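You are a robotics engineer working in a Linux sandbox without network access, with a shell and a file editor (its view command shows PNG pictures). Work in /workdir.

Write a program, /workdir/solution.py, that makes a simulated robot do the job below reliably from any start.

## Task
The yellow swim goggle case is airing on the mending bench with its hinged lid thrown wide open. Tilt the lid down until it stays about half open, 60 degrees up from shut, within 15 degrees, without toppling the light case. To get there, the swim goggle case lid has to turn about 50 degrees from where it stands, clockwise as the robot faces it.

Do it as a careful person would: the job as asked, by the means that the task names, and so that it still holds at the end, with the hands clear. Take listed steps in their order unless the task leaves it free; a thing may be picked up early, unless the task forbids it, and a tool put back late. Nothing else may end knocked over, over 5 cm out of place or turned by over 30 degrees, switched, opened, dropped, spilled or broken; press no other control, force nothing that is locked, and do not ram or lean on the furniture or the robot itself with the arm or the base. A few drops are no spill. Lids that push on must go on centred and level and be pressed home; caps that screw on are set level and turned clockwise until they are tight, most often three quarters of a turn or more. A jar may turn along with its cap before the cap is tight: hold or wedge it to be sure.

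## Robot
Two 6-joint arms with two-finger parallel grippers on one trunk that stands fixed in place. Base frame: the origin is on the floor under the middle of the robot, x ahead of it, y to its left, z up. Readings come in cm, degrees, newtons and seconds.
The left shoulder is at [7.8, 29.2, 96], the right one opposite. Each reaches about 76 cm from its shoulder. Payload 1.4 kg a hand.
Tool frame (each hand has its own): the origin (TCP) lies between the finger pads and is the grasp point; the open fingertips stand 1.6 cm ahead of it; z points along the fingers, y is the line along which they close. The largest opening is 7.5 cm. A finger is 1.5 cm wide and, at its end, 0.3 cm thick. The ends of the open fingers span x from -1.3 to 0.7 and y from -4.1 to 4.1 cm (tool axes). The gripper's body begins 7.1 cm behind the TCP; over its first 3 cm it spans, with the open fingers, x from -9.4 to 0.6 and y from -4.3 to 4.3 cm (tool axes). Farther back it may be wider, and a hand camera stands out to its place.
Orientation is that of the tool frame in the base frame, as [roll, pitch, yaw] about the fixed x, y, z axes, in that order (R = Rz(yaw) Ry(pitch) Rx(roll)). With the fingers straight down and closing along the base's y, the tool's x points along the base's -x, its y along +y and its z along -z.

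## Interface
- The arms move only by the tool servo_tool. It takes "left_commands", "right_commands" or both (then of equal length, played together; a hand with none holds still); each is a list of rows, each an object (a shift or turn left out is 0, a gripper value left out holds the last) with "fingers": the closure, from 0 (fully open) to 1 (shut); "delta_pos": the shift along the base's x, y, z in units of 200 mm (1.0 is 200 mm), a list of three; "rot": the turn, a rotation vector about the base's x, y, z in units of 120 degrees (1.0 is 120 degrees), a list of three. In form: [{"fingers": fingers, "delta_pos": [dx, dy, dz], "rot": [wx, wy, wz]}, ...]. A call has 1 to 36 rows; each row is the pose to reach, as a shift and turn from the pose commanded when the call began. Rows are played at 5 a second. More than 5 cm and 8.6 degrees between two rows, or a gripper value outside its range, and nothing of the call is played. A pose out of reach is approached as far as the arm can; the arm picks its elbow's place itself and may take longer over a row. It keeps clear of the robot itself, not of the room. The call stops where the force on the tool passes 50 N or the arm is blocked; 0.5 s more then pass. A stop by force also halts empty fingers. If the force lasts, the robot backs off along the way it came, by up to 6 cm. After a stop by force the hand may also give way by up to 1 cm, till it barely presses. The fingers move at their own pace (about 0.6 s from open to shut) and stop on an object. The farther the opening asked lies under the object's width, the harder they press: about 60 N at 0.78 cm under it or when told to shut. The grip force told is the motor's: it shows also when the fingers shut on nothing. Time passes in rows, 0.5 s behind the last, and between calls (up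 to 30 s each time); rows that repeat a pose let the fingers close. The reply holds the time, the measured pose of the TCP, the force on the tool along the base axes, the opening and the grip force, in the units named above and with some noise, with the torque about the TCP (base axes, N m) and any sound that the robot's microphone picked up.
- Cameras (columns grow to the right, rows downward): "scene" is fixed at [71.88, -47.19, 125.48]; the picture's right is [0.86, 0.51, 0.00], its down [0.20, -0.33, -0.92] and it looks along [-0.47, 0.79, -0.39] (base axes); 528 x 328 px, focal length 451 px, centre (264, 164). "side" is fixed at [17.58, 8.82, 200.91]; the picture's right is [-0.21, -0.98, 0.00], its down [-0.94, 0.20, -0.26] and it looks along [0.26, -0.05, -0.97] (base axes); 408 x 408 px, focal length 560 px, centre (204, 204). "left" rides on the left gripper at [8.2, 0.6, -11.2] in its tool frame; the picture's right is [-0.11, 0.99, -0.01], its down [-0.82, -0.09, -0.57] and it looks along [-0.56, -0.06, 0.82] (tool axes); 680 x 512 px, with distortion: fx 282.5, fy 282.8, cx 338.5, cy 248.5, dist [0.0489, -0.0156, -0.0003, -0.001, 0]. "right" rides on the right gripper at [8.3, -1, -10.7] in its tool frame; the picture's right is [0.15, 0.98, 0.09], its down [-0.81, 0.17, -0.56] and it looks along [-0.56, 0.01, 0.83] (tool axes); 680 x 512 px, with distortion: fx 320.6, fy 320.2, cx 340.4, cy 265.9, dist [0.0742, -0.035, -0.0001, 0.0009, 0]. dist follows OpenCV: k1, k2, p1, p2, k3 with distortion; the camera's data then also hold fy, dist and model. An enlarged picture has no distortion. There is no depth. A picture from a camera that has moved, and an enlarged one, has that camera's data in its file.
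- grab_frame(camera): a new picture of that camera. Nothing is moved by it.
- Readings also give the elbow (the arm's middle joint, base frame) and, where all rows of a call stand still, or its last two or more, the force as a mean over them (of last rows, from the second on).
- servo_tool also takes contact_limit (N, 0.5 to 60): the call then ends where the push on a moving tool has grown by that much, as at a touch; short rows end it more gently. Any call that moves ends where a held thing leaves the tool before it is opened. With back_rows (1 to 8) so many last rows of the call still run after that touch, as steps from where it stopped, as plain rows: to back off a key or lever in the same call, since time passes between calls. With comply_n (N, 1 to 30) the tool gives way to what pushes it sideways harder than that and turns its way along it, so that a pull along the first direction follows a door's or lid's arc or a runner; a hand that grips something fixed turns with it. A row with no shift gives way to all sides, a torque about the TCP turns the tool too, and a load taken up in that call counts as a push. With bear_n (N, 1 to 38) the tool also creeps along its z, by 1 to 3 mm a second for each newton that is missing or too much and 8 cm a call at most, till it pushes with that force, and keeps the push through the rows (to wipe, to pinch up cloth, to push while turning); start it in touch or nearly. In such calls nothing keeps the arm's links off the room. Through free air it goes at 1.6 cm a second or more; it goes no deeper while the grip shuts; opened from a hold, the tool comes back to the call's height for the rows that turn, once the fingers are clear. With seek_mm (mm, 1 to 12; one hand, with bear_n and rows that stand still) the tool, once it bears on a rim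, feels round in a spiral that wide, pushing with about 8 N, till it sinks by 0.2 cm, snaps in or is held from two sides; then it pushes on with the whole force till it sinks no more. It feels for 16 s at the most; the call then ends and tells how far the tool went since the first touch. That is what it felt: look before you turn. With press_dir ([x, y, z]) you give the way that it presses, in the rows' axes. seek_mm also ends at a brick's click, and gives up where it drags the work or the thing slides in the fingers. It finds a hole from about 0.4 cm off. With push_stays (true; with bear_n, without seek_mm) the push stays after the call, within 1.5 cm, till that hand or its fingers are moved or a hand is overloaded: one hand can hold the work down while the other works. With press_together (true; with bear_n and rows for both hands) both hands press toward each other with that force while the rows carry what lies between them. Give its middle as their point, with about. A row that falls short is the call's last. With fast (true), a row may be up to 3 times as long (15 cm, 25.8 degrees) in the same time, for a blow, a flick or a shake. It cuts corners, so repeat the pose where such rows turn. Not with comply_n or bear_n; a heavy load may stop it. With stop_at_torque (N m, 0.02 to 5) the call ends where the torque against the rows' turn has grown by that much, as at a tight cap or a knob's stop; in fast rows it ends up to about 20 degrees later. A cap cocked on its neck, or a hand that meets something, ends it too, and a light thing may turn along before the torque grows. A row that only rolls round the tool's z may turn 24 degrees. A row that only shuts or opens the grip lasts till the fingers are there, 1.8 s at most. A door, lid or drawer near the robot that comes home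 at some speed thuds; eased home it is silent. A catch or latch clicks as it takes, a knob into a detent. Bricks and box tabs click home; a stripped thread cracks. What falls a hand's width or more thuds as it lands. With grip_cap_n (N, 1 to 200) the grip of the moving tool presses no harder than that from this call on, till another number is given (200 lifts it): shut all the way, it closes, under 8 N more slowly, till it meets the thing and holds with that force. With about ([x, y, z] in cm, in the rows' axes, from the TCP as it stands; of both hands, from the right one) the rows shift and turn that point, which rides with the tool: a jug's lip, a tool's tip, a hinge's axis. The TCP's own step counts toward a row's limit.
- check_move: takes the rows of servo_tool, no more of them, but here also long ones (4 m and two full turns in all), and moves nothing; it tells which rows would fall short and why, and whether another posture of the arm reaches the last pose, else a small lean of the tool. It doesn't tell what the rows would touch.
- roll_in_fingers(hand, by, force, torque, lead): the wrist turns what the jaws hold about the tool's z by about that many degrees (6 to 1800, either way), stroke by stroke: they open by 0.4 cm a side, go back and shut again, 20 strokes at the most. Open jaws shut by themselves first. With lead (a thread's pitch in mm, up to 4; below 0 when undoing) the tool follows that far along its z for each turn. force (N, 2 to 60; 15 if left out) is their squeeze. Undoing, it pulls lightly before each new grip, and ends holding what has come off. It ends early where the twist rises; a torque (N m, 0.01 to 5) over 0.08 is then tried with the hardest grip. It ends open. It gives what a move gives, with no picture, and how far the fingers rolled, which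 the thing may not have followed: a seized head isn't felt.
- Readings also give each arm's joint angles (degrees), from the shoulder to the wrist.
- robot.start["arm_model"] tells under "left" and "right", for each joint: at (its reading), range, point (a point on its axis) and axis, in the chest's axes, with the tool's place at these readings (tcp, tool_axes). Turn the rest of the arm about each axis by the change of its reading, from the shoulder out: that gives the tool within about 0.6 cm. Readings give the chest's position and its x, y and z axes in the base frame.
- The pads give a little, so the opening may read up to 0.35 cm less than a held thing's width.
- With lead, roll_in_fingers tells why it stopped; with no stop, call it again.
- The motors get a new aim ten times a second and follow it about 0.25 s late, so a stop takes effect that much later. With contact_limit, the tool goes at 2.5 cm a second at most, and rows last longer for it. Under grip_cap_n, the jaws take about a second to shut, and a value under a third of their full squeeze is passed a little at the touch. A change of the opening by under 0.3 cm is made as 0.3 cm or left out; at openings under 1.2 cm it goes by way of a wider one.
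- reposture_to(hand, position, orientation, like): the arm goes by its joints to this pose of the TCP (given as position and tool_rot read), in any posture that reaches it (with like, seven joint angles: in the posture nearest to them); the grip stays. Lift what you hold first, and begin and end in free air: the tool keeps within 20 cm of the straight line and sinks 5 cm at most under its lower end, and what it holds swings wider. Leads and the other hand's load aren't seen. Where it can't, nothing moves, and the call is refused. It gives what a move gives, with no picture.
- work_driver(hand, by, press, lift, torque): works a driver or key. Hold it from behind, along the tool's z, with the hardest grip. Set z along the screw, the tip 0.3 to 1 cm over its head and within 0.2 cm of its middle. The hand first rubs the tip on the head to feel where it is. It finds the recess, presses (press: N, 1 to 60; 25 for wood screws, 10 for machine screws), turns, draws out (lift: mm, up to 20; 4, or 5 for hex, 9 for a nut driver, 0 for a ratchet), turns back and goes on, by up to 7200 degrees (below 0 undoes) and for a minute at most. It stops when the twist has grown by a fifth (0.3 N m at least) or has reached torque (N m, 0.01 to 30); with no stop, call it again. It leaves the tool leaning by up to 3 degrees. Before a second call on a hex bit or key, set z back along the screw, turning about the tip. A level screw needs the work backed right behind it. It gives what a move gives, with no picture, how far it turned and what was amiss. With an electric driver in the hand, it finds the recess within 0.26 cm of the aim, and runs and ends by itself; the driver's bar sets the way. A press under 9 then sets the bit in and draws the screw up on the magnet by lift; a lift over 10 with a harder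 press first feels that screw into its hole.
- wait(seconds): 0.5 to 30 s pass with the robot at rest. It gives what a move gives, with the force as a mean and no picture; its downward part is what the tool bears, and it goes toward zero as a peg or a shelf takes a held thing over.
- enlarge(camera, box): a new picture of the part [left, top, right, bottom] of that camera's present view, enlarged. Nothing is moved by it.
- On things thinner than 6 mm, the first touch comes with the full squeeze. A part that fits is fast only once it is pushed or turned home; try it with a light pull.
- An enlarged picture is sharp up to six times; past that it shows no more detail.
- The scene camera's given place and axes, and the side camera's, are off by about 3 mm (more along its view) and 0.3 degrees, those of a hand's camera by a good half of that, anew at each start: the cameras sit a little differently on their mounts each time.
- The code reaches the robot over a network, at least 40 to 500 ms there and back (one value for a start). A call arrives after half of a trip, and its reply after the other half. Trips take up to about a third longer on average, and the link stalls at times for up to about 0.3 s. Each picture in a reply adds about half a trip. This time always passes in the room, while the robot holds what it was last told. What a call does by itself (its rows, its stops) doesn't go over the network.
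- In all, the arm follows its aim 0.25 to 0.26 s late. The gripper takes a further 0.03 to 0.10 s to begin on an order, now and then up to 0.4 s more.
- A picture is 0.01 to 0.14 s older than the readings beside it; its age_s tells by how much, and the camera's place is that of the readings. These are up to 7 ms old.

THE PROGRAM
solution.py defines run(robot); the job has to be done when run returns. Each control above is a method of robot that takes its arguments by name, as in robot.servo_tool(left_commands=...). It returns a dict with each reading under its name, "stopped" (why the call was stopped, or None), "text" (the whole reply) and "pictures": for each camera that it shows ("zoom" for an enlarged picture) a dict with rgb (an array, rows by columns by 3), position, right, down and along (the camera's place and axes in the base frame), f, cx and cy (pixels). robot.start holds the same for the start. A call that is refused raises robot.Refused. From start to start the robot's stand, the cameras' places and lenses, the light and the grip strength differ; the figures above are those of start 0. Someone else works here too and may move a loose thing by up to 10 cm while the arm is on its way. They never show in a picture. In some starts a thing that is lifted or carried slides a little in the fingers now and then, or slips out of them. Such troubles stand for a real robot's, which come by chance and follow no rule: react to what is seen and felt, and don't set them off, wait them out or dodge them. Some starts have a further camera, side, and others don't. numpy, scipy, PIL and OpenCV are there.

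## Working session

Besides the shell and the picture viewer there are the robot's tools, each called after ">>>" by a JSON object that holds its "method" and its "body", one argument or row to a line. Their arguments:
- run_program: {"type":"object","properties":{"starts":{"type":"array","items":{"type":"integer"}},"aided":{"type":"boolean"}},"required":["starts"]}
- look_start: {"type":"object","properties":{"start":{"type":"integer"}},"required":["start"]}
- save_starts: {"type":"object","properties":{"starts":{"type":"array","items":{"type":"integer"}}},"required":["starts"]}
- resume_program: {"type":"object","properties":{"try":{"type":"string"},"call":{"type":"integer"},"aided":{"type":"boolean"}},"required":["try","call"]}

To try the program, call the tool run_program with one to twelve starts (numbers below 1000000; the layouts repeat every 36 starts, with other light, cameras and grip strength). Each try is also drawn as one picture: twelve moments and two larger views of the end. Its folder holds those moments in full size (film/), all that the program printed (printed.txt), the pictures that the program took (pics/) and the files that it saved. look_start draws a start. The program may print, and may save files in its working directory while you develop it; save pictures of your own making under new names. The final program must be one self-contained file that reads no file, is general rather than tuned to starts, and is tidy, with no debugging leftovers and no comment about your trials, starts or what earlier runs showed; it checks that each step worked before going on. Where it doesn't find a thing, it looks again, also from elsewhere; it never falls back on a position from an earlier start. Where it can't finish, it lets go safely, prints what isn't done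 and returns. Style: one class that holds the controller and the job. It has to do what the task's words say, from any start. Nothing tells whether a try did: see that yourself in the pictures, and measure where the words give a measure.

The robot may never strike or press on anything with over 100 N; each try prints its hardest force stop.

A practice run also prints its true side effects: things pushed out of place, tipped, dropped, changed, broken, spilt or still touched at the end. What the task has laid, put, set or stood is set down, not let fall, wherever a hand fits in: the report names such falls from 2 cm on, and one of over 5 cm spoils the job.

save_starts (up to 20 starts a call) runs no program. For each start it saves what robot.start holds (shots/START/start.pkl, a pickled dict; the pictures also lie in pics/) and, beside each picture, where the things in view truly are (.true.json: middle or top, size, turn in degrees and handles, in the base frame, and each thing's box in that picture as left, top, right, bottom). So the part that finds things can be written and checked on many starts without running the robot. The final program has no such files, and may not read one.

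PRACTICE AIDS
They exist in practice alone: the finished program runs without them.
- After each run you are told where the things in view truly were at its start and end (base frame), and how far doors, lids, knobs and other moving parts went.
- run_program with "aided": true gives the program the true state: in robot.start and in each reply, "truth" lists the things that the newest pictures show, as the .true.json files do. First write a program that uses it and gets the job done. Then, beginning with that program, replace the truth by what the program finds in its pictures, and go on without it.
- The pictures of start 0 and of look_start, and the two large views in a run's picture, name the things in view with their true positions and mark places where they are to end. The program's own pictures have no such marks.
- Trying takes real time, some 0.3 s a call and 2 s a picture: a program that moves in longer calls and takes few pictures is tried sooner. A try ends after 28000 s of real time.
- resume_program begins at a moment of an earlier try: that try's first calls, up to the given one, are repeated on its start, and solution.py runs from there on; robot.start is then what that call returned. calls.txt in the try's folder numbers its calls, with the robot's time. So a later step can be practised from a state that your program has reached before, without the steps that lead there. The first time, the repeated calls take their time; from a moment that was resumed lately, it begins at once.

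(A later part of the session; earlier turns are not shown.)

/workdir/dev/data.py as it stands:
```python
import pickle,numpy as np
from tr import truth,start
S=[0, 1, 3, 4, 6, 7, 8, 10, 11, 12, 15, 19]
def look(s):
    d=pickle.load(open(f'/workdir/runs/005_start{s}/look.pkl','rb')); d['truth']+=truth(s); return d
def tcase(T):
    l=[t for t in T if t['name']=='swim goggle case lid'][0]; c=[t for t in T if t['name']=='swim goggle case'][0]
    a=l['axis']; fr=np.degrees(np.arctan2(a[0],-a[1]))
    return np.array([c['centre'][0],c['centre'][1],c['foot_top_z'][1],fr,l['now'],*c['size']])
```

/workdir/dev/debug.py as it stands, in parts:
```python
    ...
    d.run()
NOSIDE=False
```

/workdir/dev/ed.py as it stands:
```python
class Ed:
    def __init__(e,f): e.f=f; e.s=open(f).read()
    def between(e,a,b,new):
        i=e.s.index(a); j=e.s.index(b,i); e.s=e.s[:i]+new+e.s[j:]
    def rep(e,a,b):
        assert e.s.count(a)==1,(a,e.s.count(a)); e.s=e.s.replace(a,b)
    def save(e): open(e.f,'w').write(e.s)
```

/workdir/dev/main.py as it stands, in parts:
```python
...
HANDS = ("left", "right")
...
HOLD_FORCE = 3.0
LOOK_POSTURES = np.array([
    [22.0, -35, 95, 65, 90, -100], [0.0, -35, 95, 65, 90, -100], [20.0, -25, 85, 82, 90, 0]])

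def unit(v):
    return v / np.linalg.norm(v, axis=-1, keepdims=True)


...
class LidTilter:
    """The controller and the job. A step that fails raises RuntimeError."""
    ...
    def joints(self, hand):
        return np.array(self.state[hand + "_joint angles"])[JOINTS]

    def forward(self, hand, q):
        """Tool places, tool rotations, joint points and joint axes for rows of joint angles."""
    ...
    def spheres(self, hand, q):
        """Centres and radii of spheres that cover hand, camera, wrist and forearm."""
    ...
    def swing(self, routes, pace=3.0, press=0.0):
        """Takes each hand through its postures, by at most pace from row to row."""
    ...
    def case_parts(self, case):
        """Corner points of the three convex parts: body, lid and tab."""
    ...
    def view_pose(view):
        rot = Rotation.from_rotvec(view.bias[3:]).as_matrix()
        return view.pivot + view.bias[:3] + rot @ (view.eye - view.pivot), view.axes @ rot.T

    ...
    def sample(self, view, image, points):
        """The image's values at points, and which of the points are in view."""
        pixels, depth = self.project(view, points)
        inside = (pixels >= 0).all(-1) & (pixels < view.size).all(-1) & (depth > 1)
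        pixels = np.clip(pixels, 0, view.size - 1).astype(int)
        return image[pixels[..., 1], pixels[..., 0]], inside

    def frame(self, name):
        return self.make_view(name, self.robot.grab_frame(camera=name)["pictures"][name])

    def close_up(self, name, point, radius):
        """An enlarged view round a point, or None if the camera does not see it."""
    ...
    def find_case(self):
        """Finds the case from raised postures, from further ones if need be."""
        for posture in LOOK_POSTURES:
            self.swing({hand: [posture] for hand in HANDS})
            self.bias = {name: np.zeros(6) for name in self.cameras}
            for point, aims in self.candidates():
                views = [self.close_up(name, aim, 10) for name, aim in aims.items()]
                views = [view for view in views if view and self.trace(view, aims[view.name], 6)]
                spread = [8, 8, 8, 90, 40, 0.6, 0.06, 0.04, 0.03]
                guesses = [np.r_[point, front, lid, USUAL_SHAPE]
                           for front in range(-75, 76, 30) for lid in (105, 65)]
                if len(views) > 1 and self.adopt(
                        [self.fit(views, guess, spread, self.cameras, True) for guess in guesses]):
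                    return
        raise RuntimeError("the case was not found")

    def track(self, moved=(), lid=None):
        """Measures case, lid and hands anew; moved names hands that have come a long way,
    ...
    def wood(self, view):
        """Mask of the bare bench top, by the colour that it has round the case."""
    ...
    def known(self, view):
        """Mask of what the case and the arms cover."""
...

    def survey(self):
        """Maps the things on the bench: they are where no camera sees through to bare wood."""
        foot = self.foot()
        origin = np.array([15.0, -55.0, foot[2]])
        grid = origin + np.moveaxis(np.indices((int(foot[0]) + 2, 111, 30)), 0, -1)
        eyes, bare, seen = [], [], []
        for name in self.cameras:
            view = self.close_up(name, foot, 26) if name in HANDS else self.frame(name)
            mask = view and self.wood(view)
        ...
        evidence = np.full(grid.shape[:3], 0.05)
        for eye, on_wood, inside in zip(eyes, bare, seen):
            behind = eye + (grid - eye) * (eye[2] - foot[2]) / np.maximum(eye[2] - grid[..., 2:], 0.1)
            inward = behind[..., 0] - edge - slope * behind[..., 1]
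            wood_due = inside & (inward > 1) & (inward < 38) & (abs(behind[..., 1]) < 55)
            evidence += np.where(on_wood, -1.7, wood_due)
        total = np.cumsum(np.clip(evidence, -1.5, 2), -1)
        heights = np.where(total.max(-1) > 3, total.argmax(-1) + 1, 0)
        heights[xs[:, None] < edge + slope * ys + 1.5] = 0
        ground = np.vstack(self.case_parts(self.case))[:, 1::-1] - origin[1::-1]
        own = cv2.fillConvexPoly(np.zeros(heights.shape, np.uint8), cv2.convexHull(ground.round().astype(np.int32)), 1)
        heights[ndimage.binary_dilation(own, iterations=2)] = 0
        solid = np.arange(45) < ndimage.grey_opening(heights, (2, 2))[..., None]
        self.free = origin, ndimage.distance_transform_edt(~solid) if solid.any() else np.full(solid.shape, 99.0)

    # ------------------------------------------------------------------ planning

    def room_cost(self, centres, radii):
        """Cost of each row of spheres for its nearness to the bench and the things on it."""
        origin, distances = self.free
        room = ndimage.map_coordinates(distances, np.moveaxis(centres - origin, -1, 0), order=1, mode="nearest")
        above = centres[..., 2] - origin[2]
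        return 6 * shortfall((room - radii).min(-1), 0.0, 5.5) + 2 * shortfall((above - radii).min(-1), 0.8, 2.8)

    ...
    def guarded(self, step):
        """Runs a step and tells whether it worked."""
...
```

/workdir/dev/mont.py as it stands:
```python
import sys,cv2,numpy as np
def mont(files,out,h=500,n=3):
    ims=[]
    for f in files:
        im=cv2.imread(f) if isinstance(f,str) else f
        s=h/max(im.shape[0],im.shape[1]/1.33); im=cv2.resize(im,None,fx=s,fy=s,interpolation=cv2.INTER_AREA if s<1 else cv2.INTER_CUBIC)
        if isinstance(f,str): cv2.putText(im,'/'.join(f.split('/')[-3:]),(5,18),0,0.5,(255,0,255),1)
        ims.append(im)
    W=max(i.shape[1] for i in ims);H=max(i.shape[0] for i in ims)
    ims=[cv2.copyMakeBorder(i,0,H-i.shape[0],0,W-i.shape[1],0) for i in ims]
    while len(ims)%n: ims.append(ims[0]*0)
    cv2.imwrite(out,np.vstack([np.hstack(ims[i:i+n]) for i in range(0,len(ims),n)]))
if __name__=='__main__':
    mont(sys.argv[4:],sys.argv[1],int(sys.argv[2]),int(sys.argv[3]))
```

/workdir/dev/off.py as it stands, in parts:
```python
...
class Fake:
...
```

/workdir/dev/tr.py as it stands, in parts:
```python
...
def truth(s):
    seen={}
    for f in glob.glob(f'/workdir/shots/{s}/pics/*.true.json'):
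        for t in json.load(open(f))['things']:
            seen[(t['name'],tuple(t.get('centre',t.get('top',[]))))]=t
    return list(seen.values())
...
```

View /workdir/dev/m.jpg

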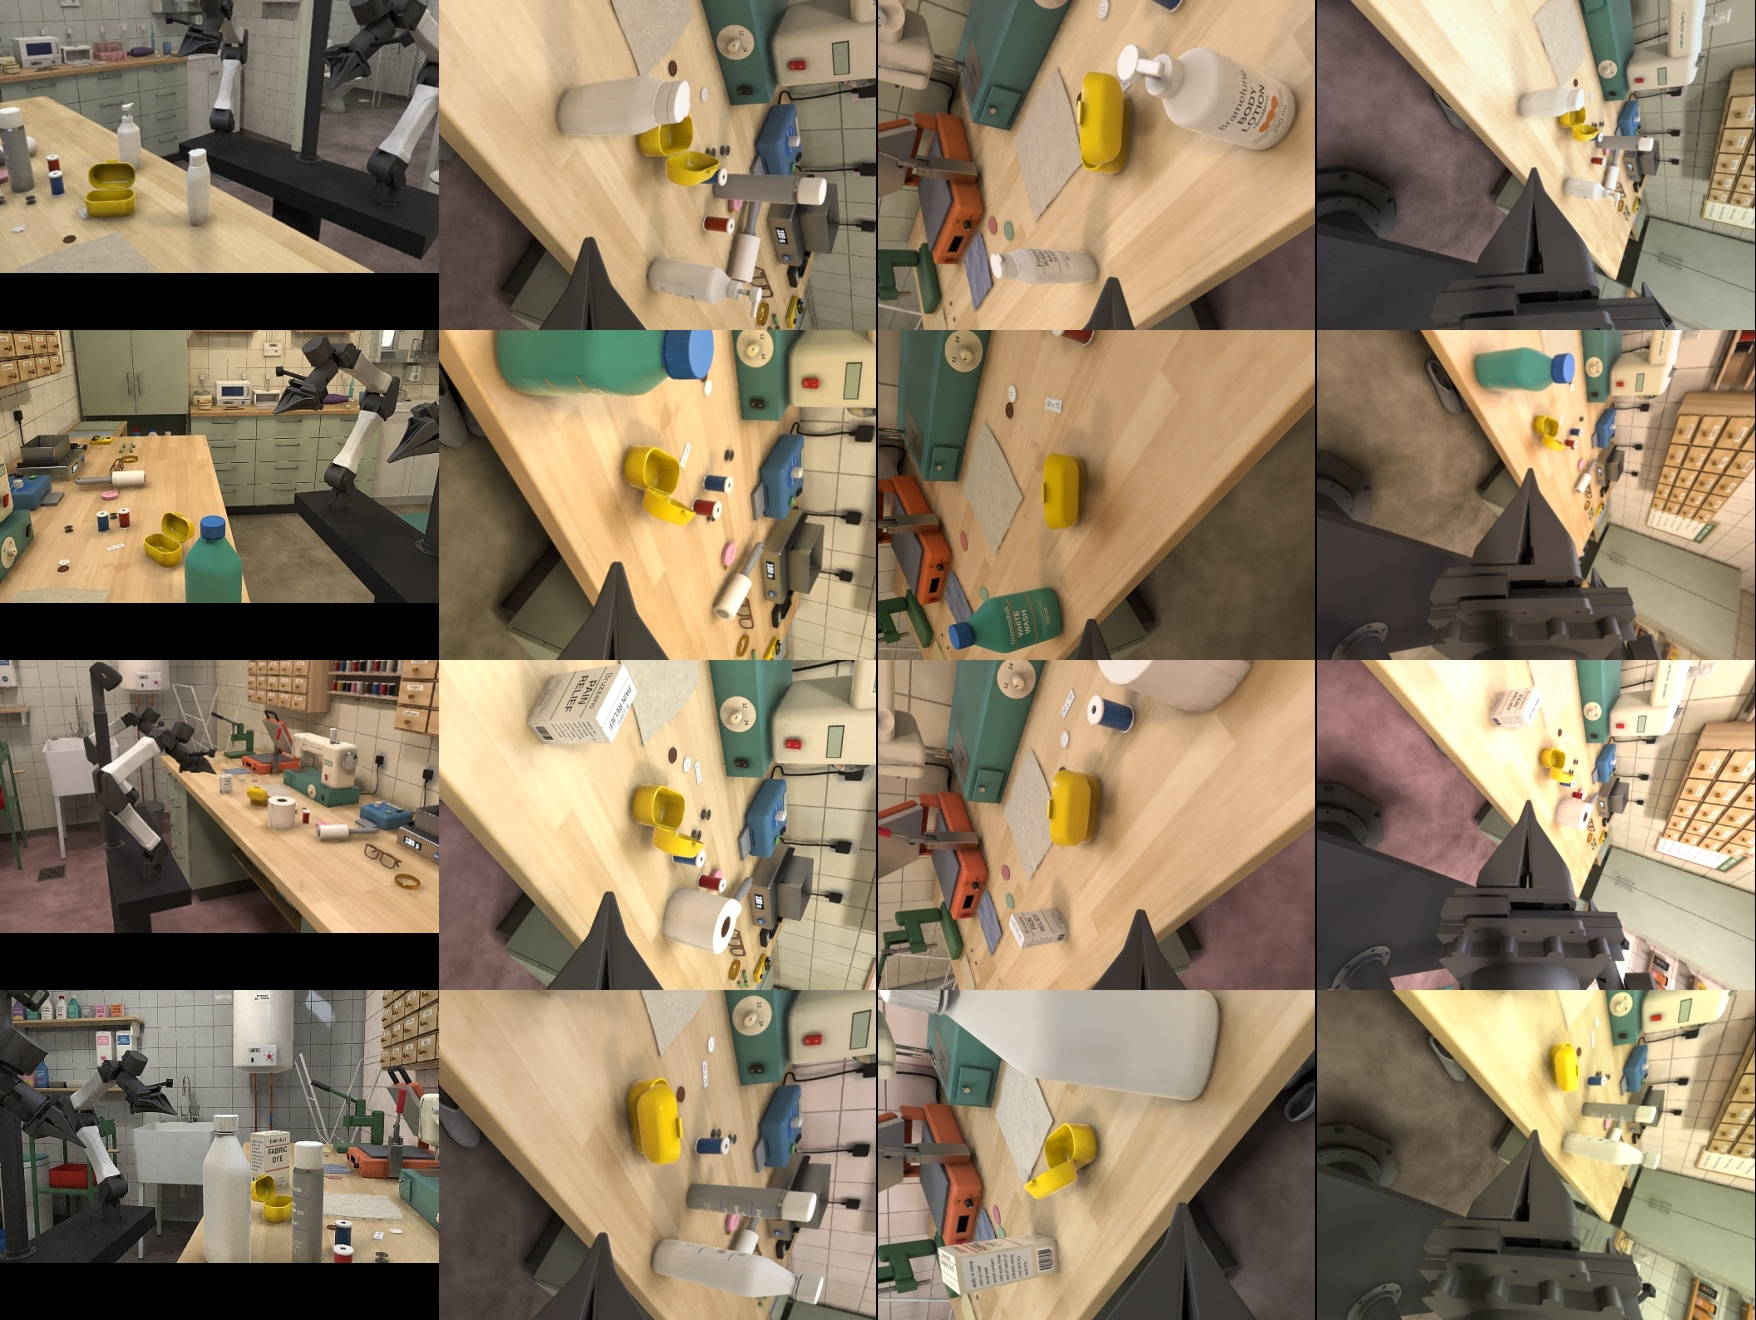

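```bash
cd /workdir/dev && cat > over.py <<'E'
from off import *
for s in range(20):
    T=truth(s); c=[t for t in T if t['name']=='swim goggle case']
    tall=[(t['name'][:12],[round(v) for v in t['centre'][:2]],round(t['foot_top_z'][1])) for t in T if 'foot_top_z' in t and c and t['foot_top_z'][1]>c[0]['foot_top_z'][0]+8]
    print(s,c and (c[0]['centre'][:2],c[0]['foot_top_z'][0]),tall)
r=Fake(0); j=LidTilter(r)
print(j.arms['left'].limits)
for q in [LOOK_POSTURES[0],[10,10,65,65,90,-100],[10,15,50,70,90,-105],[10,20,40,80,90,-105],[10,20,40,80,75,-105],[10,20,40,80,105,-105],[10,25,30,80,90,-105],[15,15,45,80,90,-110]]:
  for h in HANDS:
    p,R,pts,_=j.forward(h,np.array(q,float)); a=j.arms[h]; c,rad=j.spheres(h,np.array(q,float))
    print(q,h,'tcp',p[0].round(),'eye',(p[0]+R[0]@a.eye).round(),'along',(a.eye_axes@R[0].T)[2].round(2),'down',(a.eye_axes@R[0].T)[1].round(2),'minz',(c[0,:,2]-rad).min().round(),'miny',(abs(c[0,:,1])-rad).min().round())
E
python3 -W ignore over.py
```

```text
0 ([58.7, 3.7], 81.7) [('fabric dye b', [54, -18], 93)]
1 ([66.5, -6.2], 93.4) [('body lotion ', [50, -23], 108), ('bubble bath ', [56, 10], 108)]
2 ([55.8, -0.1], 87.9) []
3 [] []
4 ([65.8, -6.2], 88.5) [('white wash b', [58, 16], 109)]
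5 ([58.8, -3.4], 77.3) []
6 ([63.1, -1.4], 95.5) [('pain relief ', [54, 20], 105), ('toilet roll', [60, -27], 106)]
7 ([67.0, 2.7], 96.4) [('vinegar bott', [60, -22], 122)]
8 ([63.1, 6.3], 98.4) [('fabric dye b', [59, 32], 116), ('vinegar bott', [55, -19], 125)]
9 ([62.5, 2.8], 93.4) [('shower gel b', [53, 24], 111)]
10 ([65.7, 6.7], 87.4) [('roll-on deod', [59, 27], 97)]
11 ([66.6, 9.1], 97.9) []
12 ([56.2, 5.0], 76.7) [('white wash b', [48, 30], 95)]
13 ([65.2, -1.0], 79.8) [('insoles box', [62, 19], 91)]
14 ([69.7, 0.9], 87.8) []
15 ([47.6, 1.8], 76.9) [('night cream ', [49, 25], 87), ('bubble bath ', [55, -8], 92)]
16 ([51.3, -7.6], 77.1) [('softener bot', [56, 14], 95)]
17 ([50.9, 9.7], 87.4) [('bubble bath ', [57, -9], 101)]
18 ([61.8, -3.6], 77.9) [('wool wash bo', [57, 16], 96)]
19 ([55.1, -3.6], 80.9) [('allergy tabl', [54, 16], 90)]
[[-148.  -88.    2.  -88.    2. -118.]
 [ 173.  118.  175.   88.  178.  118.]]
[  22.  -35.   95.   65.   90. -100.] left tcp [ 31.  25. 122.] eye [ 27.  35. 130.] along [ 0.34 -0.73 -0.6 ] down [-0.85 -0.51  0.14] minz 114.0 miny 17.0
[  22.  -35.   95.   65.   90. -100.] right tcp [ 31. -25. 122.] eye [ 27. -35. 130.] along [ 0.36  0.74 -0.56] down [-0.88  0.47  0.06] minz 114.0 miny 17.0
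[10, 10, 65, 65, 90, -100] left tcp [ 51.  26. 116.] eye [ 47.  35. 126.] along [ 0.31 -0.61 -0.73] down [-0.67 -0.68  0.29] minz 115.0 miny 17.0
[10, 10, 65, 65, 90, -100] right tcp [ 51. -27. 116.] eye [ 47. -35. 126.] along [ 0.34  0.62 -0.7 ] down [-0.72  0.65  0.23] minz 115.0 miny 17.0
[10, 15, 50, 70, 90, -105] left tcp [ 52.  26. 121.] eye [ 48.  35. 131.] along [ 0.34 -0.6  -0.72] down [-0.74 -0.65  0.19] minz 118.0 miny 17.0
[10, 15, 50, 70, 90, -105] right tcp [ 52. -26. 121.] eye [ 48. -35. 131.] along [ 0.37  0.62 -0.7 ] down [-0.78  0.61  0.13] minz 118.0 miny 17.0
[10, 20, 40, 80, 90, -105] left tcp [ 52.  26. 121.] eye [ 48.  35. 131.] along [ 0.28 -0.59 -0.76] down [-0.72 -0.65  0.24] minz 117.0 miny 17.0
[10, 20, 40, 80, 90, -105] right tcp [ 52. -26. 121.] eye [ 49. -35. 131.] along [ 0.31  0.61 -0.73] down [-0.77  0.61  0.18] minz 117.0 miny 17.0
[10, 20, 40, 80, 75, -105] left tcp [ 51.  22. 120.] eye [ 49.  33. 129.] along [ 0.14 -0.76 -0.63] down [-0.8  -0.46  0.38] minz 117.0 miny 15.0
[10, 20, 40, 80, 75, -105] right tcp [ 51. -22. 120.] eye [ 50. -32. 129.] along [ 0.17  0.78 -0.6 ] down [-0.85  0.43  0.32] minz 117.0 miny 15.0
[10, 20, 40, 80, 105, -105] left tcp [ 51.  31. 122.] eye [ 46.  36. 133.] along [ 0.39 -0.37 -0.84] down [-0.6  -0.8   0.08] minz 117.0 miny 19.0
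[10, 20, 40, 80, 105, -105] right tcp [ 51. -31. 122.] eye [ 47. -36. 133.] along [ 0.42  0.39 -0.82] down [-0.65  0.76  0.02] minz 117.0 miny 19.0
[10, 25, 30, 80, 90, -105] left tcp [ 54.  26. 123.] eye [ 49.  35. 133.] along [ 0.34 -0.6  -0.72] down [-0.74 -0.65  0.19] minz 116.0 miny 17.0
[10, 25, 30, 80, 90, -105] right tcp [ 54. -26. 123.] eye [ 50. -34. 132.] along [ 0.37  0.62 -0.7 ] down [-0.78  0.61  0.13] minz 116.0 miny 17.0
[15, 15, 45, 80, 90, -110] left tcp [ 49.  23. 122.] eye [ 47.  31. 132.] along [ 0.2  -0.58 -0.79] down [-0.81 -0.55  0.2 ] minz 118.0 miny 14.0
[15, 15, 45, 80, 90, -110] right tcp [ 49. -23. 122.] eye [ 47. -31. 132.] along [ 0.22  0.61 -0.76] down [-0.86  0.5   0.14] minz 118.0 miny 14.0
```

```bash
cd /workdir/dev && cp main.py main_b.py && cat > e.py <<'E'
from ed import Ed
e=Ed('main.py')
e.rep('''        heights[xs[:, None] < edge + slope * ys + 1.5] = 0
''','''        heights[xs[:, None] < edge + slope * ys + 1.5] = 0
        heights[(sum(bare) >= np.maximum(sum(seen), 2))[..., 0]] = 0
''')
e.save()
E
python3 e.py; python3 -W ignore off.py x | sed -E 's/\[\(array.*//' | grep -v '^[0-9]' ; cp m.jpg m1.jpg;  python3 -W ignore off.py | sed -E 's/\[\(array.*//' | grep -v '^[0-9]'; python3 -c "
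import cv2,numpy as np
cv2.imwrite('m.jpg',cv2.resize(np.vstack([cv2.imread('m1.jpg'),cv2.imread('m.jpg')]),None,fx=.85,fy=.85,interpolation=cv2.INTER_AREA))"
```

```text
     -51 [('right', (60, 20, -90), 0.95), ('left', (15, 30, 0, 0.4), 0.17)] 3.0
     49 [('right', (-60, 30, 0, 0.4), 1.37)] 2.1
     -37 [('right', (60, 20, -75), 0.9), ('left', (0, 30, 0, 0.4), 0.12)] 2.6
     34 [('right', (0, 30, 0, 0.4), 0.11)] 2.6
     38 [('right', (0, 30, 0, 0.4), 0.11)] 2.5
     49 [('left', (80, 26, -60), 0.04), ('right', (-15, 30, 0, 0.4), 0.29)] 2.3
     -22 [('left', (0, 30, 0, 0.4), 0.11)] 4.4
     31 [('left', (90, 32, -30), 1.08), ('right', (0, 30, 0, 0.4), 0.11)] 2.8
     20 [('left', (70, 20, -60), 0.21), ('right', (0, 20, -50, 0.4), 0.17)] 1.9
     -39 [('right', (70, 26, -90), 0.81), ('left', (0, 30, 0, 0.4), 0.11)] 3.3
     -42 [('right', (80, 20, -75), 0.29), ('left', (0, 30, 0, 0.4), 0.11)] 3.3
     0 [('right', (50, 14, -75), 4.02), ('left', (0, 30, 0, 0.4), 0.11)] 3.7
     -51 [('right', (60, 20, -90), 0.97), ('left', (15, 30, 0, 0.4), 0.17)] 2.9
     49 [('left', (60, 26, -45), 5.75), ('right', (-45, 30, 0, 0.2), 2.91)] 2.3
     -37 [('right', (60, 20, -75), 0.81), ('left', (0, 30, 0, 0.4), 0.12)] 2.6
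     34 [('left', (30, 20, -60), 7.37), ('right', (15, 20, 50, 0.2), 0.49)] 3.6
     38 [('left', (60, 26, -45), 2.38), ('right', (0, 30, 0, 0.4), 0.11)] 2.8
     49 [('left', (80, 26, -60), 0.04), ('right', (-15, 30, 0, 0.4), 0.22)] 2.3
     -22 [('right', (40, 20, -75), 2.08), ('left', (15, 30, 0, 0.2), 0.42)] 2.8
     31 [('left', (60, 32, -45), 3.78), ('right', (0, 30, 0, 0.4), 0.11)] 2.9
     20 [('left', (50, 14, -75), 2.41), ('right', (15, 20, -50, 0.4), 0.24)] 2.1
     -39 [('right', (70, 26, -90), 0.63), ('left', (0, 30, 0, 0.4), 0.11)] 3.1
     -42 [('right', (80, 26, -75), 0.17), ('left', (0, 30, 0, 0.4), 0.11)] 3.2
     0 [('right', (80, 26, -60), 0.2), ('left', (0, 30, 0, 0.4), 0.11)] 3.8
```

View /workdir/dev/m.jpg

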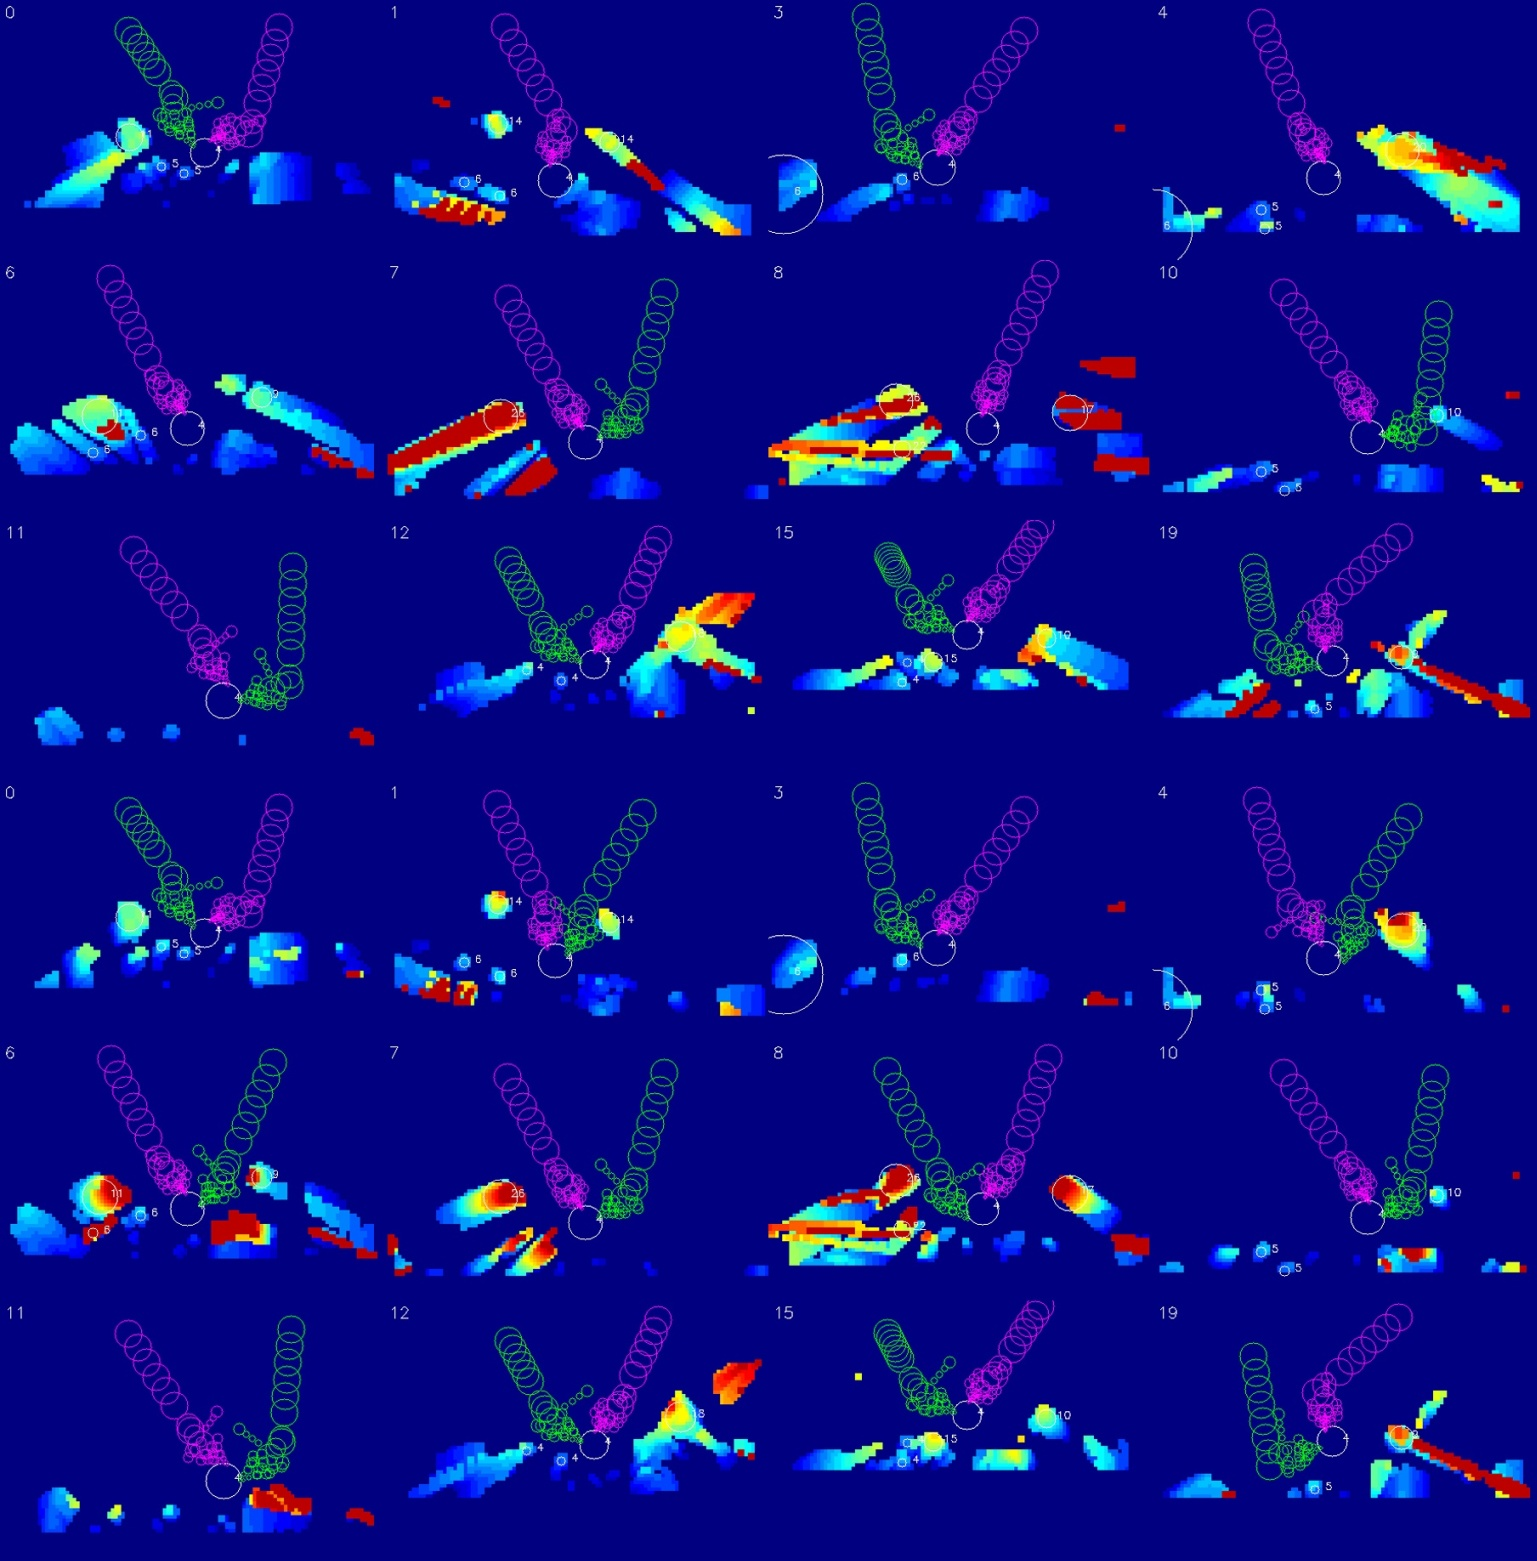

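```bash
cd /workdir/dev && cat > over.py <<'E'
from off import *
r=Fake(0); j=LidTilter(r)
for q in [LOOK_POSTURES[0],[22,-25,80,82,90,100],[22,-25,80,82,80,100],[18,-20,75,82,80,105],[20,-20,75,82,80,110],[22,-22,78,82,85,110],[25,-22,78,82,90,110],[10,-22,78,82,70,110],[15,-25,82,82,72,110]]:
  for h in HANDS:
    p,R,pts,_=j.forward(h,np.array(q,float)); a=j.arms[h]; c,rad=j.spheres(h,np.linspace(LOOK_POSTURES[0],q,20))
    print(q,h,'tcp',p[0].round(),'eye',(p[0]+R[0]@a.eye).round(),'along',(a.eye_axes@R[0].T)[2].round(2),'down',(a.eye_axes@R[0].T)[1].round(2),'minz',(c[:,:,2]-rad).min().round(),'miny',(abs(c[:,:,1])-rad).min().round(),'maxx',(c[...,0]+rad).max().round())
E
python3 -W ignore over.py
```

```text
[  22.  -35.   95.   65.   90. -100.] left tcp [ 31.  25. 122.] eye [ 27.  35. 130.] along [ 0.34 -0.73 -0.6 ] down [-0.85 -0.51  0.14] minz 114.0 miny 17.0 maxx 32.0
[  22.  -35.   95.   65.   90. -100.] right tcp [ 31. -25. 122.] eye [ 27. -35. 130.] along [ 0.36  0.74 -0.56] down [-0.88  0.47  0.06] minz 114.0 miny 17.0 maxx 32.0
[22, -25, 80, 82, 90, 100] left tcp [ 27.  17. 122.] eye [ 17.  12. 131.] along [ 0.7   0.33 -0.63] down [-0.09  0.92  0.38] minz 114.0 miny 10.0 maxx 32.0
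[22, -25, 80, 82, 90, 100] right tcp [ 27. -17. 122.] eye [ 17. -12. 130.] along [ 0.67 -0.33 -0.66] down [-0.02 -0.9   0.43] minz 114.0 miny 10.0 maxx 32.0
[22, -25, 80, 82, 80, 100] left tcp [ 25.  14. 123.] eye [ 16.  12. 132.] along [ 0.7   0.16 -0.69] down [0.04 0.96 0.27] minz 114.0 miny 10.0 maxx 32.0
[22, -25, 80, 82, 80, 100] right tcp [ 25. -14. 123.] eye [ 16. -12. 132.] along [ 0.67 -0.17 -0.72] down [ 0.11 -0.94  0.32] minz 114.0 miny 10.0 maxx 32.0
[18, -20, 75, 82, 80, 105] left tcp [ 29.  15. 124.] eye [ 20.  12. 134.] along [ 0.65  0.22 -0.73] down [-0.08  0.97  0.22] minz 114.0 miny 10.0 maxx 32.0
[18, -20, 75, 82, 80, 105] right tcp [ 29. -15. 124.] eye [ 20. -11. 133.] along [ 0.62 -0.22 -0.75] down [-0.01 -0.96  0.27] minz 114.0 miny 10.0 maxx 32.0
[20, -20, 75, 82, 80, 110] left tcp [ 28.  14. 124.] eye [ 20.  11. 135.] along [ 0.62  0.2  -0.76] down [-0.1   0.98  0.17] minz 114.0 miny 9.0 maxx 32.0
[20, -20, 75, 82, 80, 110] right tcp [ 28. -14. 124.] eye [ 20. -11. 134.] along [ 0.59 -0.2  -0.79] down [-0.03 -0.97  0.22] minz 114.0 miny 9.0 maxx 32.0
[22, -22, 78, 82, 85, 110] left tcp [ 28.  15. 123.] eye [ 20.  11. 133.] along [ 0.62  0.26 -0.74] down [-0.12  0.96  0.24] minz 114.0 miny 9.0 maxx 32.0
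[22, -22, 78, 82, 85, 110] right tcp [ 28. -15. 123.] eye [ 20. -11. 132.] along [ 0.59 -0.26 -0.77] down [-0.05 -0.96  0.28] minz 114.0 miny 9.0 maxx 32.0
[25, -22, 78, 82, 90, 110] left tcp [ 28.  15. 122.] eye [ 19.  10. 132.] along [ 0.64  0.31 -0.71] down [-0.14  0.95  0.29] minz 114.0 miny 8.0 maxx 32.0
[25, -22, 78, 82, 90, 110] right tcp [ 28. -15. 122.] eye [ 19. -10. 131.] along [ 0.6  -0.31 -0.73] down [-0.07 -0.94  0.34] minz 114.0 miny 8.0 maxx 32.0
[10, -22, 78, 82, 70, 110] left tcp [ 29.  16. 124.] eye [ 21.  14. 135.] along [ 0.57  0.14 -0.81] down [-0.15  0.99  0.06] minz 114.0 miny 12.0 maxx 32.0
[10, -22, 78, 82, 70, 110] right tcp [ 29. -16. 124.] eye [ 21. -14. 135.] along [ 0.54 -0.13 -0.83] down [-0.08 -0.99  0.11] minz 114.0 miny 12.0 maxx 32.0
[15, -25, 82, 82, 72, 110] left tcp [ 26.  15. 123.] eye [ 19.  13. 134.] along [ 0.57  0.12 -0.81] down [-0.08  0.99  0.09] minz 114.0 miny 11.0 maxx 32.0
[15, -25, 82, 82, 72, 110] right tcp [ 26. -15. 123.] eye [ 19. -13. 134.] along [ 0.54 -0.12 -0.84] down [-0.01 -0.99  0.14] minz 114.0 miny 11.0 maxx 32.0
```

```bash
cd /workdir/dev && cat > e.py <<'E'
from ed import Ed
e=Ed('main.py')
e.between('LOOK_POSTURES = np.array([','\n\ndef unit','''# Postures behind the bench's edge in which the hands' cameras face the work.
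OUTER_LOOK = [22.0, -35, 95, 65, 90, -100]
INNER_LOOK = [22.0, -25, 80, 78, 80, 100]
WIDE_LOOK = [0.0, -35, 95, 65, 90, -100]
''')
e.rep('for posture in LOOK_POSTURES:','for posture in (OUTER_LOOK, INNER_LOOK, WIDE_LOOK):')
e.between('    def survey(self):','    # ------------------------------------------------------------------ planning','''    def sight(self, name, points):
        """A camera's place, the points behind which it sees bare wood, and those that it sees
        at all; None if it makes out no wood."""
        view = self.close_up(name, self.foot(), 26) if name in HANDS else self.frame(name)
        mask = view and self.wood(view)
        if mask is None:
            return None
        eye = self.view_pose(view)[0]
        margin = 1 + 2 * round(0.6 * view.f / np.linalg.norm(self.foot() - eye))
        on_wood, inside = self.sample(view, ndimage.minimum_filter(mask, margin), points)
        covered = self.sample(view, ndimage.maximum_filter(self.known(view), 2 * margin), points)[0]
        return eye, on_wood & inside, inside & (on_wood | ~covered)

    def sights(self, points):
        """The sights of all cameras. With none overhead, the hands also look from the middle."""
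        found = []
        if "side" not in self.cameras:
            home = {hand: [self.joints(hand)] for hand in HANDS}
            self.swing({hand: [INNER_LOOK] for hand in HANDS})
            if self.guarded(lambda: self.track(moved=HANDS)):
                found = [self.sight(hand, points) for hand in HANDS]
            self.swing(home)
            self.track(moved=HANDS)
        found += [self.sight(name, points) for name in self.cameras]
        if not any(found):
            raise RuntimeError("the bench top was not made out")
        return [sight for sight in found if sight]

    def survey(self):
        """Maps the things on the bench: they are where no camera sees through to bare wood."""
        foot = self.foot()
        origin = np.array([15.0, -55.0, foot[2]])
        grid = origin + np.moveaxis(np.indices((int(foot[0]) + 2, 111, 30)), 0, -1)
        xs, ys = grid[:, 0, 0, 0], grid[0, :, 0, 1]
        eyes, bare, seen = zip(*self.sights(grid))
        bare_count, seen_count = sum(bare)[..., 0], sum(seen)[..., 0]
        top = ndimage.binary_opening(bare_count > 0.6 * seen_count, np.ones((3, 3)))
        near = top.any(0) & (abs(ys - foot[1]) < 20)
        if near.sum() < 8:
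            raise RuntimeError("the bench's edge was not made out")
        slope, edge = siegelslopes(xs[top.argmax(0)][near], ys[near])
        evidence = np.full(grid.shape[:3], 0.05)
        for eye, on_wood, inside in zip(eyes, bare, seen):
            behind = eye + (grid - eye) * (eye[2] - foot[2]) / np.maximum(eye[2] - grid[..., 2:], 0.1)
            inward = behind[..., 0] - edge - slope * behind[..., 1]
            wood_due = inside & (inward > 1) & (inward < 38) & (abs(behind[..., 1]) < 55)
            evidence += np.where(on_wood, -1.7, wood_due)
        total = np.cumsum(np.clip(evidence, -1.5, 2), -1)
        heights = np.where(total.max(-1) > 3, total.argmax(-1) + 1, 0)
        heights[(xs[:, None] < edge + slope * ys + 1.5) | (bare_count >= np.maximum(seen_count, 2))] = 0
        corners = (np.vstack(self.case_parts(self.case)) - origin)[:, 1::-1].round().astype(np.int32)
        under_case = cv2.fillConvexPoly(np.zeros(heights.shape, np.uint8), cv2.convexHull(corners), 1)
        heights[ndimage.binary_dilation(under_case, iterations=2)] = 0
        solid = np.arange(45) < ndimage.grey_opening(heights, (2, 2))[..., None]
        self.free = origin, ndimage.distance_transform_edt(~solid) if solid.any() else np.full(solid.shape, 99.0)

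''')
e.save()
E
python3 e.py; python3 -W ignore off.py | sed -E 's/\[\(array.*//' | grep -v '^[0-9]' | head -4; cd ..; cat dev/main.py dev/debug.py | sed 's/^NOSIDE=False/NOSIDE=True/' > solution.py
```

```text
     -51 [('right', (60, 20, -90), 0.97), ('left', (15, 30, 0, 0.4), 0.17)] 3.1
     49 [('left', (60, 26, -45), 5.75), ('right', (-45, 30, 0, 0.2), 2.91)] 2.5
     -37 [('right', (60, 20, -75), 0.81), ('left', (0, 30, 0, 0.4), 0.12)] 2.7
     34 [('left', (30, 20, -60), 7.37), ('right', (15, 20, 50, 0.2), 0.49)] 4.0
```

>>> {"method": "run_program", "body": {
  "starts": [1,4,6,8,17,18],
  "aided": true
}}

```text
start 1: the program ran to its end; ended at 118 s after 84 calls; force stops 0; side effects: none; picture: runs/012_start1/film.png
truly, at the start (base frame, cm): swim goggle case lid middle [62.8, -10.5, 99.6], turned to 110.0 degrees (shut 0.0, open 110.0); body lotion bottle middle [50.4, -22.7, 100.6], turned -60.0 degrees; body lotion pump middle [50.0, -23.0, 110.2], slid to -0.0 (shut 0.0, open 1.3); bubble bath bottle middle [55.6, 9.7, 100.6], turned 16.0 degrees; bubble bath flip lid middle [55.7, 9.6, 108.3], turned to -0.0 degrees (shut 0.0, open 150.0); thread spool middle [67.2, -32.4, 96.1], turned 149.0 degrees; swim goggle case middle [66.5, -6.2, 95.5], turned 140.0 degrees; thread spool middle [71.0, -22.2, 96.1], turned 138.0 degrees; size tab middle [71.0, -10.0, 93.4], turned -104.0 degrees
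truly, at the end (base frame, cm): swim goggle case lid middle [64.6, -9.2, 101.0], turned to 64.7 degrees (shut 0.0, open 110.0); body lotion pump middle [50.0, -23.0, 110.2], slid to -0.0 (shut 0.0, open 1.3); body lotion bottle middle [50.4, -22.7, 100.6], turned -60.0 degrees; bubble bath flip lid middle [55.7, 9.6, 108.3], turned to -0.0 degrees (shut 0.0, open 150.0); bubble bath bottle middle [55.6, 9.7, 100.6], turned 16.0 degrees
truly, parts that move: swim goggle case lid turns from 0 (shut) to 110 (open) degrees: 110 at the start, 57.3 to 110 on the way, 64.7 at the end; body lotion pump slides from 0 (shut) to 13 (open) mm: -0 at the start, -0 to -0 on the way, -0 at the end; bubble bath flip lid turns from 0 (shut) to 150 (open) degrees: -0 at the start, -0 to -0 on the way, -0 at the end; stitch count dial turns from 0 (shut) to 90 (open) degrees: 0 at the start, 0 to 0 on the way, 0 at the end
Done: the lid stands 65 degrees open; 60 were asked for.

start 4: the program ran to its end; ended at 119 s after 84 calls; force stops 0; side effects: none; picture: runs/012_start4/film.png
truly, at the start (base frame, cm): swim goggle case lid middle [61.1, -9.2, 94.7], turned to 110.0 degrees (shut 0.0, open 110.0); white wash bottle middle [57.9, 16.5, 98.6], turned -39.0 degrees; swim goggle case middle [65.8, -6.2, 90.5], turned 124.0 degrees; thread spool middle [75.0, -24.1, 91.0], turned 157.0 degrees; empty bobbin middle [78.4, -30.4, 89.0], turned -134.0 degrees; size tab middle [77.0, -13.3, 88.5], turned -158.0 degrees; thread spool middle [80.6, -23.2, 91.0], turned -178.0 degrees; iron-on patch middle [80.7, 37.4, 88.6], turned -128.0 degrees; sewing tape measure middle [79.9, -46.2, 89.2], turned -144.0 degrees; lint roller middle [80.5, -55.4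, 91.2], turned 176.0 degrees
truly, at the end (base frame, cm): swim goggle case lid middle [63.4, -8.2, 96.0], turned to 61.8 degrees (shut 0.0, open 110.0); white wash bottle middle [57.9, 16.5, 98.6], turned -39.0 degrees
truly, parts that move: swim goggle case lid turns from 0 (shut) to 110 (open) degrees: 110 at the start, 61.7 to 110 on the way, 61.8 at the end; stitch count dial turns from 0 (shut) to 90 (open) degrees: 0 at the start, 0 to 0 on the way, 0 at the end; sewing machine power switch turns from -10 (shut) to 10 (open) degrees: -10 at the start, -10 to -10 on the way, -10 at the end; sewing machine run switch turns from -10 (shut) to 10 (open) degrees: -10 at the start, -10 to -10 on the way, -10 at the end; shuttle cover turns from 0 (shut) to 80 (open) degrees: -0 at the start, -0 to -0 on the way, -0 at the end; thread tension dial turns from 0 (shut) to 180 (open) degrees: 90 at the start, 90 to 90 on the way, 90 at the end
Done: the lid stands 63 degrees open; 60 were asked for.

start 6: the program ran to its end; ended at 90 s after 79 calls; force stops 0; side effects: none; picture: runs/012_start6/film.png
truly, at the start (base frame, cm): swim goggle case lid middle [59.0, -4.7, 101.9], turned to 104.5 degrees (shut 0.0, open 110.0); pain relief box middle [54.2, 20.0, 100.2], turned -168.0 degrees; toilet roll middle [59.5, -26.7, 100.9], turned -85.0 degrees; thread spool middle [70.0, -28.7, 98.2], turned -133.0 degrees; swim goggle case middle [63.1, -1.4, 97.5], turned 128.0 degrees; thread spool middle [65.2, -14.9, 98.2], turned 165.0 degrees; iron-on patch middle [71.4, 37.8, 95.6], turned -148.0 degrees
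truly, at the end (base frame, cm): swim goggle case lid middle [60.4, -3.4, 102.9], turned to 65.3 degrees (shut 0.0, open 110.0); pain relief box middle [54.2, 20.0, 100.2], turned -168.0 degrees; toilet roll middle [59.5, -26.7, 100.9], turned -85.0 degrees; thread spool middle [65.2, -14.9, 98.2], turned 165.0 degrees; thread spool middle [70.0, -28.7, 98.2], turned -133.0 degrees
truly, parts that move: swim goggle case lid turns from 0 (shut) to 110 (open) degrees: 104.5 at the start, 65.3 to 104.6 on the way, 65.3 at the end; stitch count dial turns from 0 (shut) to 90 (open) degrees: 0 at the start, 0 to 0 on the way, 0 at the end; shuttle cover turns from 0 (shut) to 80 (open) degrees: -0 at the start, -0 to -0 on the way, -0 at the end; sewing machine power switch turns from -10 (shut) to 10 (open) degrees: -10 at the start, -10 to -10 on the way, -10 at the end; sewing machine run switch turns from -10 (shut) to 10 (open) degrees: -10 at the start, -10 to -10 on the way, -10 at the end; thread tension dial turns from 0 (shut) to 180 (open) degrees: 90 at the start, 90 to 90 on the way, 90 at the end
Done: the lid stands 65 degrees open; 60 were asked for.

start 8: the program ran to its end; ended at 213 s after 147 calls; force stops 0; side effects: none; picture: runs/012_start8/film.png
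truly, at the start (base frame, cm): swim goggle case lid middle [58.2, 8.3, 104.4], turned to 110.0 degrees (shut 0.0, open 110.0); fabric dye box middle [58.6, 31.6, 107.0], turned -128.0 degrees; vinegar bottle middle [55.2, -18.7, 111.5], turned 125.0 degrees; swim goggle case middle [63.1, 6.3, 100.4], turned 68.0 degrees
truly, at the end (base frame, cm): swim goggle case lid middle [60.6, 7.7, 105.7], turned to 58.0 degrees (shut 0.0, open 110.0); vinegar bottle middle [55.2, -18.7, 111.5], turned 125.0 degrees; fabric dye box middle [58.6, 31.6, 107.0], turned -128.0 degrees; dry shampoo can middle [69.0, -16.8, 109.2], turned -68.0 degrees; swim goggle case middle [63.1, 6.6, 100.4], turned 66.0 degrees
truly, parts that move: swim goggle case lid turns from 0 (shut) to 110 (open) degrees: 110 at the start, 58 to 110 on the way, 58 at the end; stitch count dial turns from 0 (shut) to 90 (open) degrees: 0 at the start, 0 to 0 on the way, 0 at the end; sewing machine power switch turns from -10 (shut) to 10 (open) degrees: -10 at the start, -10 to -10 on the way, -10 at the end; shuttle cover turns from 0 (shut) to 80 (open) degrees: -0 at the start, -0 to -0 on the way, -0 at the end; sewing machine run switch turns from -10 (shut) to 10 (open) degrees: -10 at the start, -10 to -10 on the way, -10 at the end
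Done: the lid stands 60 degrees open; 60 were asked for.

start 17: the program ran to its end; ended at 101 s after 83 calls; force stops 0; side effects: none; picture: runs/012_start17/film.png
truly, at the start (base frame, cm): swim goggle case lid middle [45.5, 8.9, 93.4], turned to 110.0 degrees (shut 0.0, open 110.0); swim goggle case middle [50.9, 9.7, 89.3], turned 99.0 degrees; bubble bath bottle middle [57.2, -8.9, 94.4], turned 60.0 degrees; bubble bath flip lid middle [57.3, -8.9, 101.9], turned to -0.0 degrees (shut 0.0, open 150.0); iron-on patch middle [64.5, 46.6, 87.5], turned 160.0 degrees; thread spool middle [65.8, -10.2, 89.9], turned 134.0 degrees; cocktail napkin middle [72.5, 26.5, 87.4], its own corners [[62.5, 35.7, 87.4], [63.2, 17.1, 87.4], [81.9, 17.6, 87.4], [81.2, 36.3, 87.5]], 100% lying open; coat button middle [68.6, 11.3, 87.5], turned -130.0 degrees
truly, at the end (base frame, cm): swim goggle case lid middle [48.1, 9.3, 94.7], turned to 59.6 degrees (shut 0.0, open 110.0); bubble bath flip lid middle [57.3, -8.9, 101.9], turned to -0.0 degrees (shut 0.0, open 150.0); swim goggle case middle [50.9, 9.7, 89.3], turned 98.0 degrees; bubble bath bottle middle [57.2, -8.9, 94.4], turned 60.0 degrees
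truly, parts that move: swim goggle case lid turns from 0 (shut) to 110 (open) degrees: 110 at the start, 59.6 to 110 on the way, 59.6 at the end; bubble bath flip lid turns from 0 (shut) to 150 (open) degrees: -0 at the start, -0 to -0 on the way, -0 at the end; thread tension dial turns from 0 (shut) to 180 (open) degrees: 90 at the start, 90 to 90 on the way, 90 at the end; stitch count dial turns from 0 (shut) to 90 (open) degrees: 0 at the start, 0 to 0 on the way, 0 at the end; shuttle cover turns from 0 (shut) to 80 (open) degrees: -0 at the start, -0 to -0 on the way, -0 at the end; sewing machine run switch turns from -10 (shut) to 10 (open) degrees: -10 at the start, -10 to -10 on the way, -10 at the end; sewing machine power switch turns from -10 (shut) to 10 (open) degrees: -10 at the start, -10 to -10 on the way, -10 at the end
Done: the lid stands 60 degrees open; 60 were asked for.

start 18: the program ran to its end; ended at 104 s after 83 calls; force stops 0; side effects: none; picture: runs/012_start18/film.png
truly, at the start (base frame, cm): swim goggle case lid middle [57.2, -1.8, 83.4], turned to 110.0 degrees (shut 0.0, open 110.0); wool wash bottle middle [56.8, 15.9, 87.0], turned 70.0 degrees; swim goggle case middle [61.8, -3.6, 79.7], turned 69.0 degrees; thread spool middle [68.7, -12.2, 80.2], turned -144.0 degrees; thread spool middle [68.4, -23.8, 80.2], turned -145.0 degrees; size tab middle [68.3, -1.9, 77.9], turned -147.0 degrees
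truly, at the end (base frame, cm): swim goggle case lid middle [59.3, -2.7, 84.5], turned to 60.3 degrees (shut 0.0, open 110.0)
truly, parts that move: swim goggle case lid turns from 0 (shut) to 110 (open) degrees: 110 at the start, 60.3 to 110 on the way, 60.3 at the end; sewing machine power switch turns from -10 (shut) to 10 (open) degrees: -10 at the start, -10 to -10 on the way, -10 at the end; stitch count dial turns from 0 (shut) to 90 (open) degrees: 0 at the start, 0 to 0 on the way, 0 at the end; sewing machine run switch turns from -10 (shut) to 10 (open) degrees: -10 at the start, -10 to -10 on the way, -10 at the end
Done: the lid stands 60 degrees open; 60 were asked for.
```

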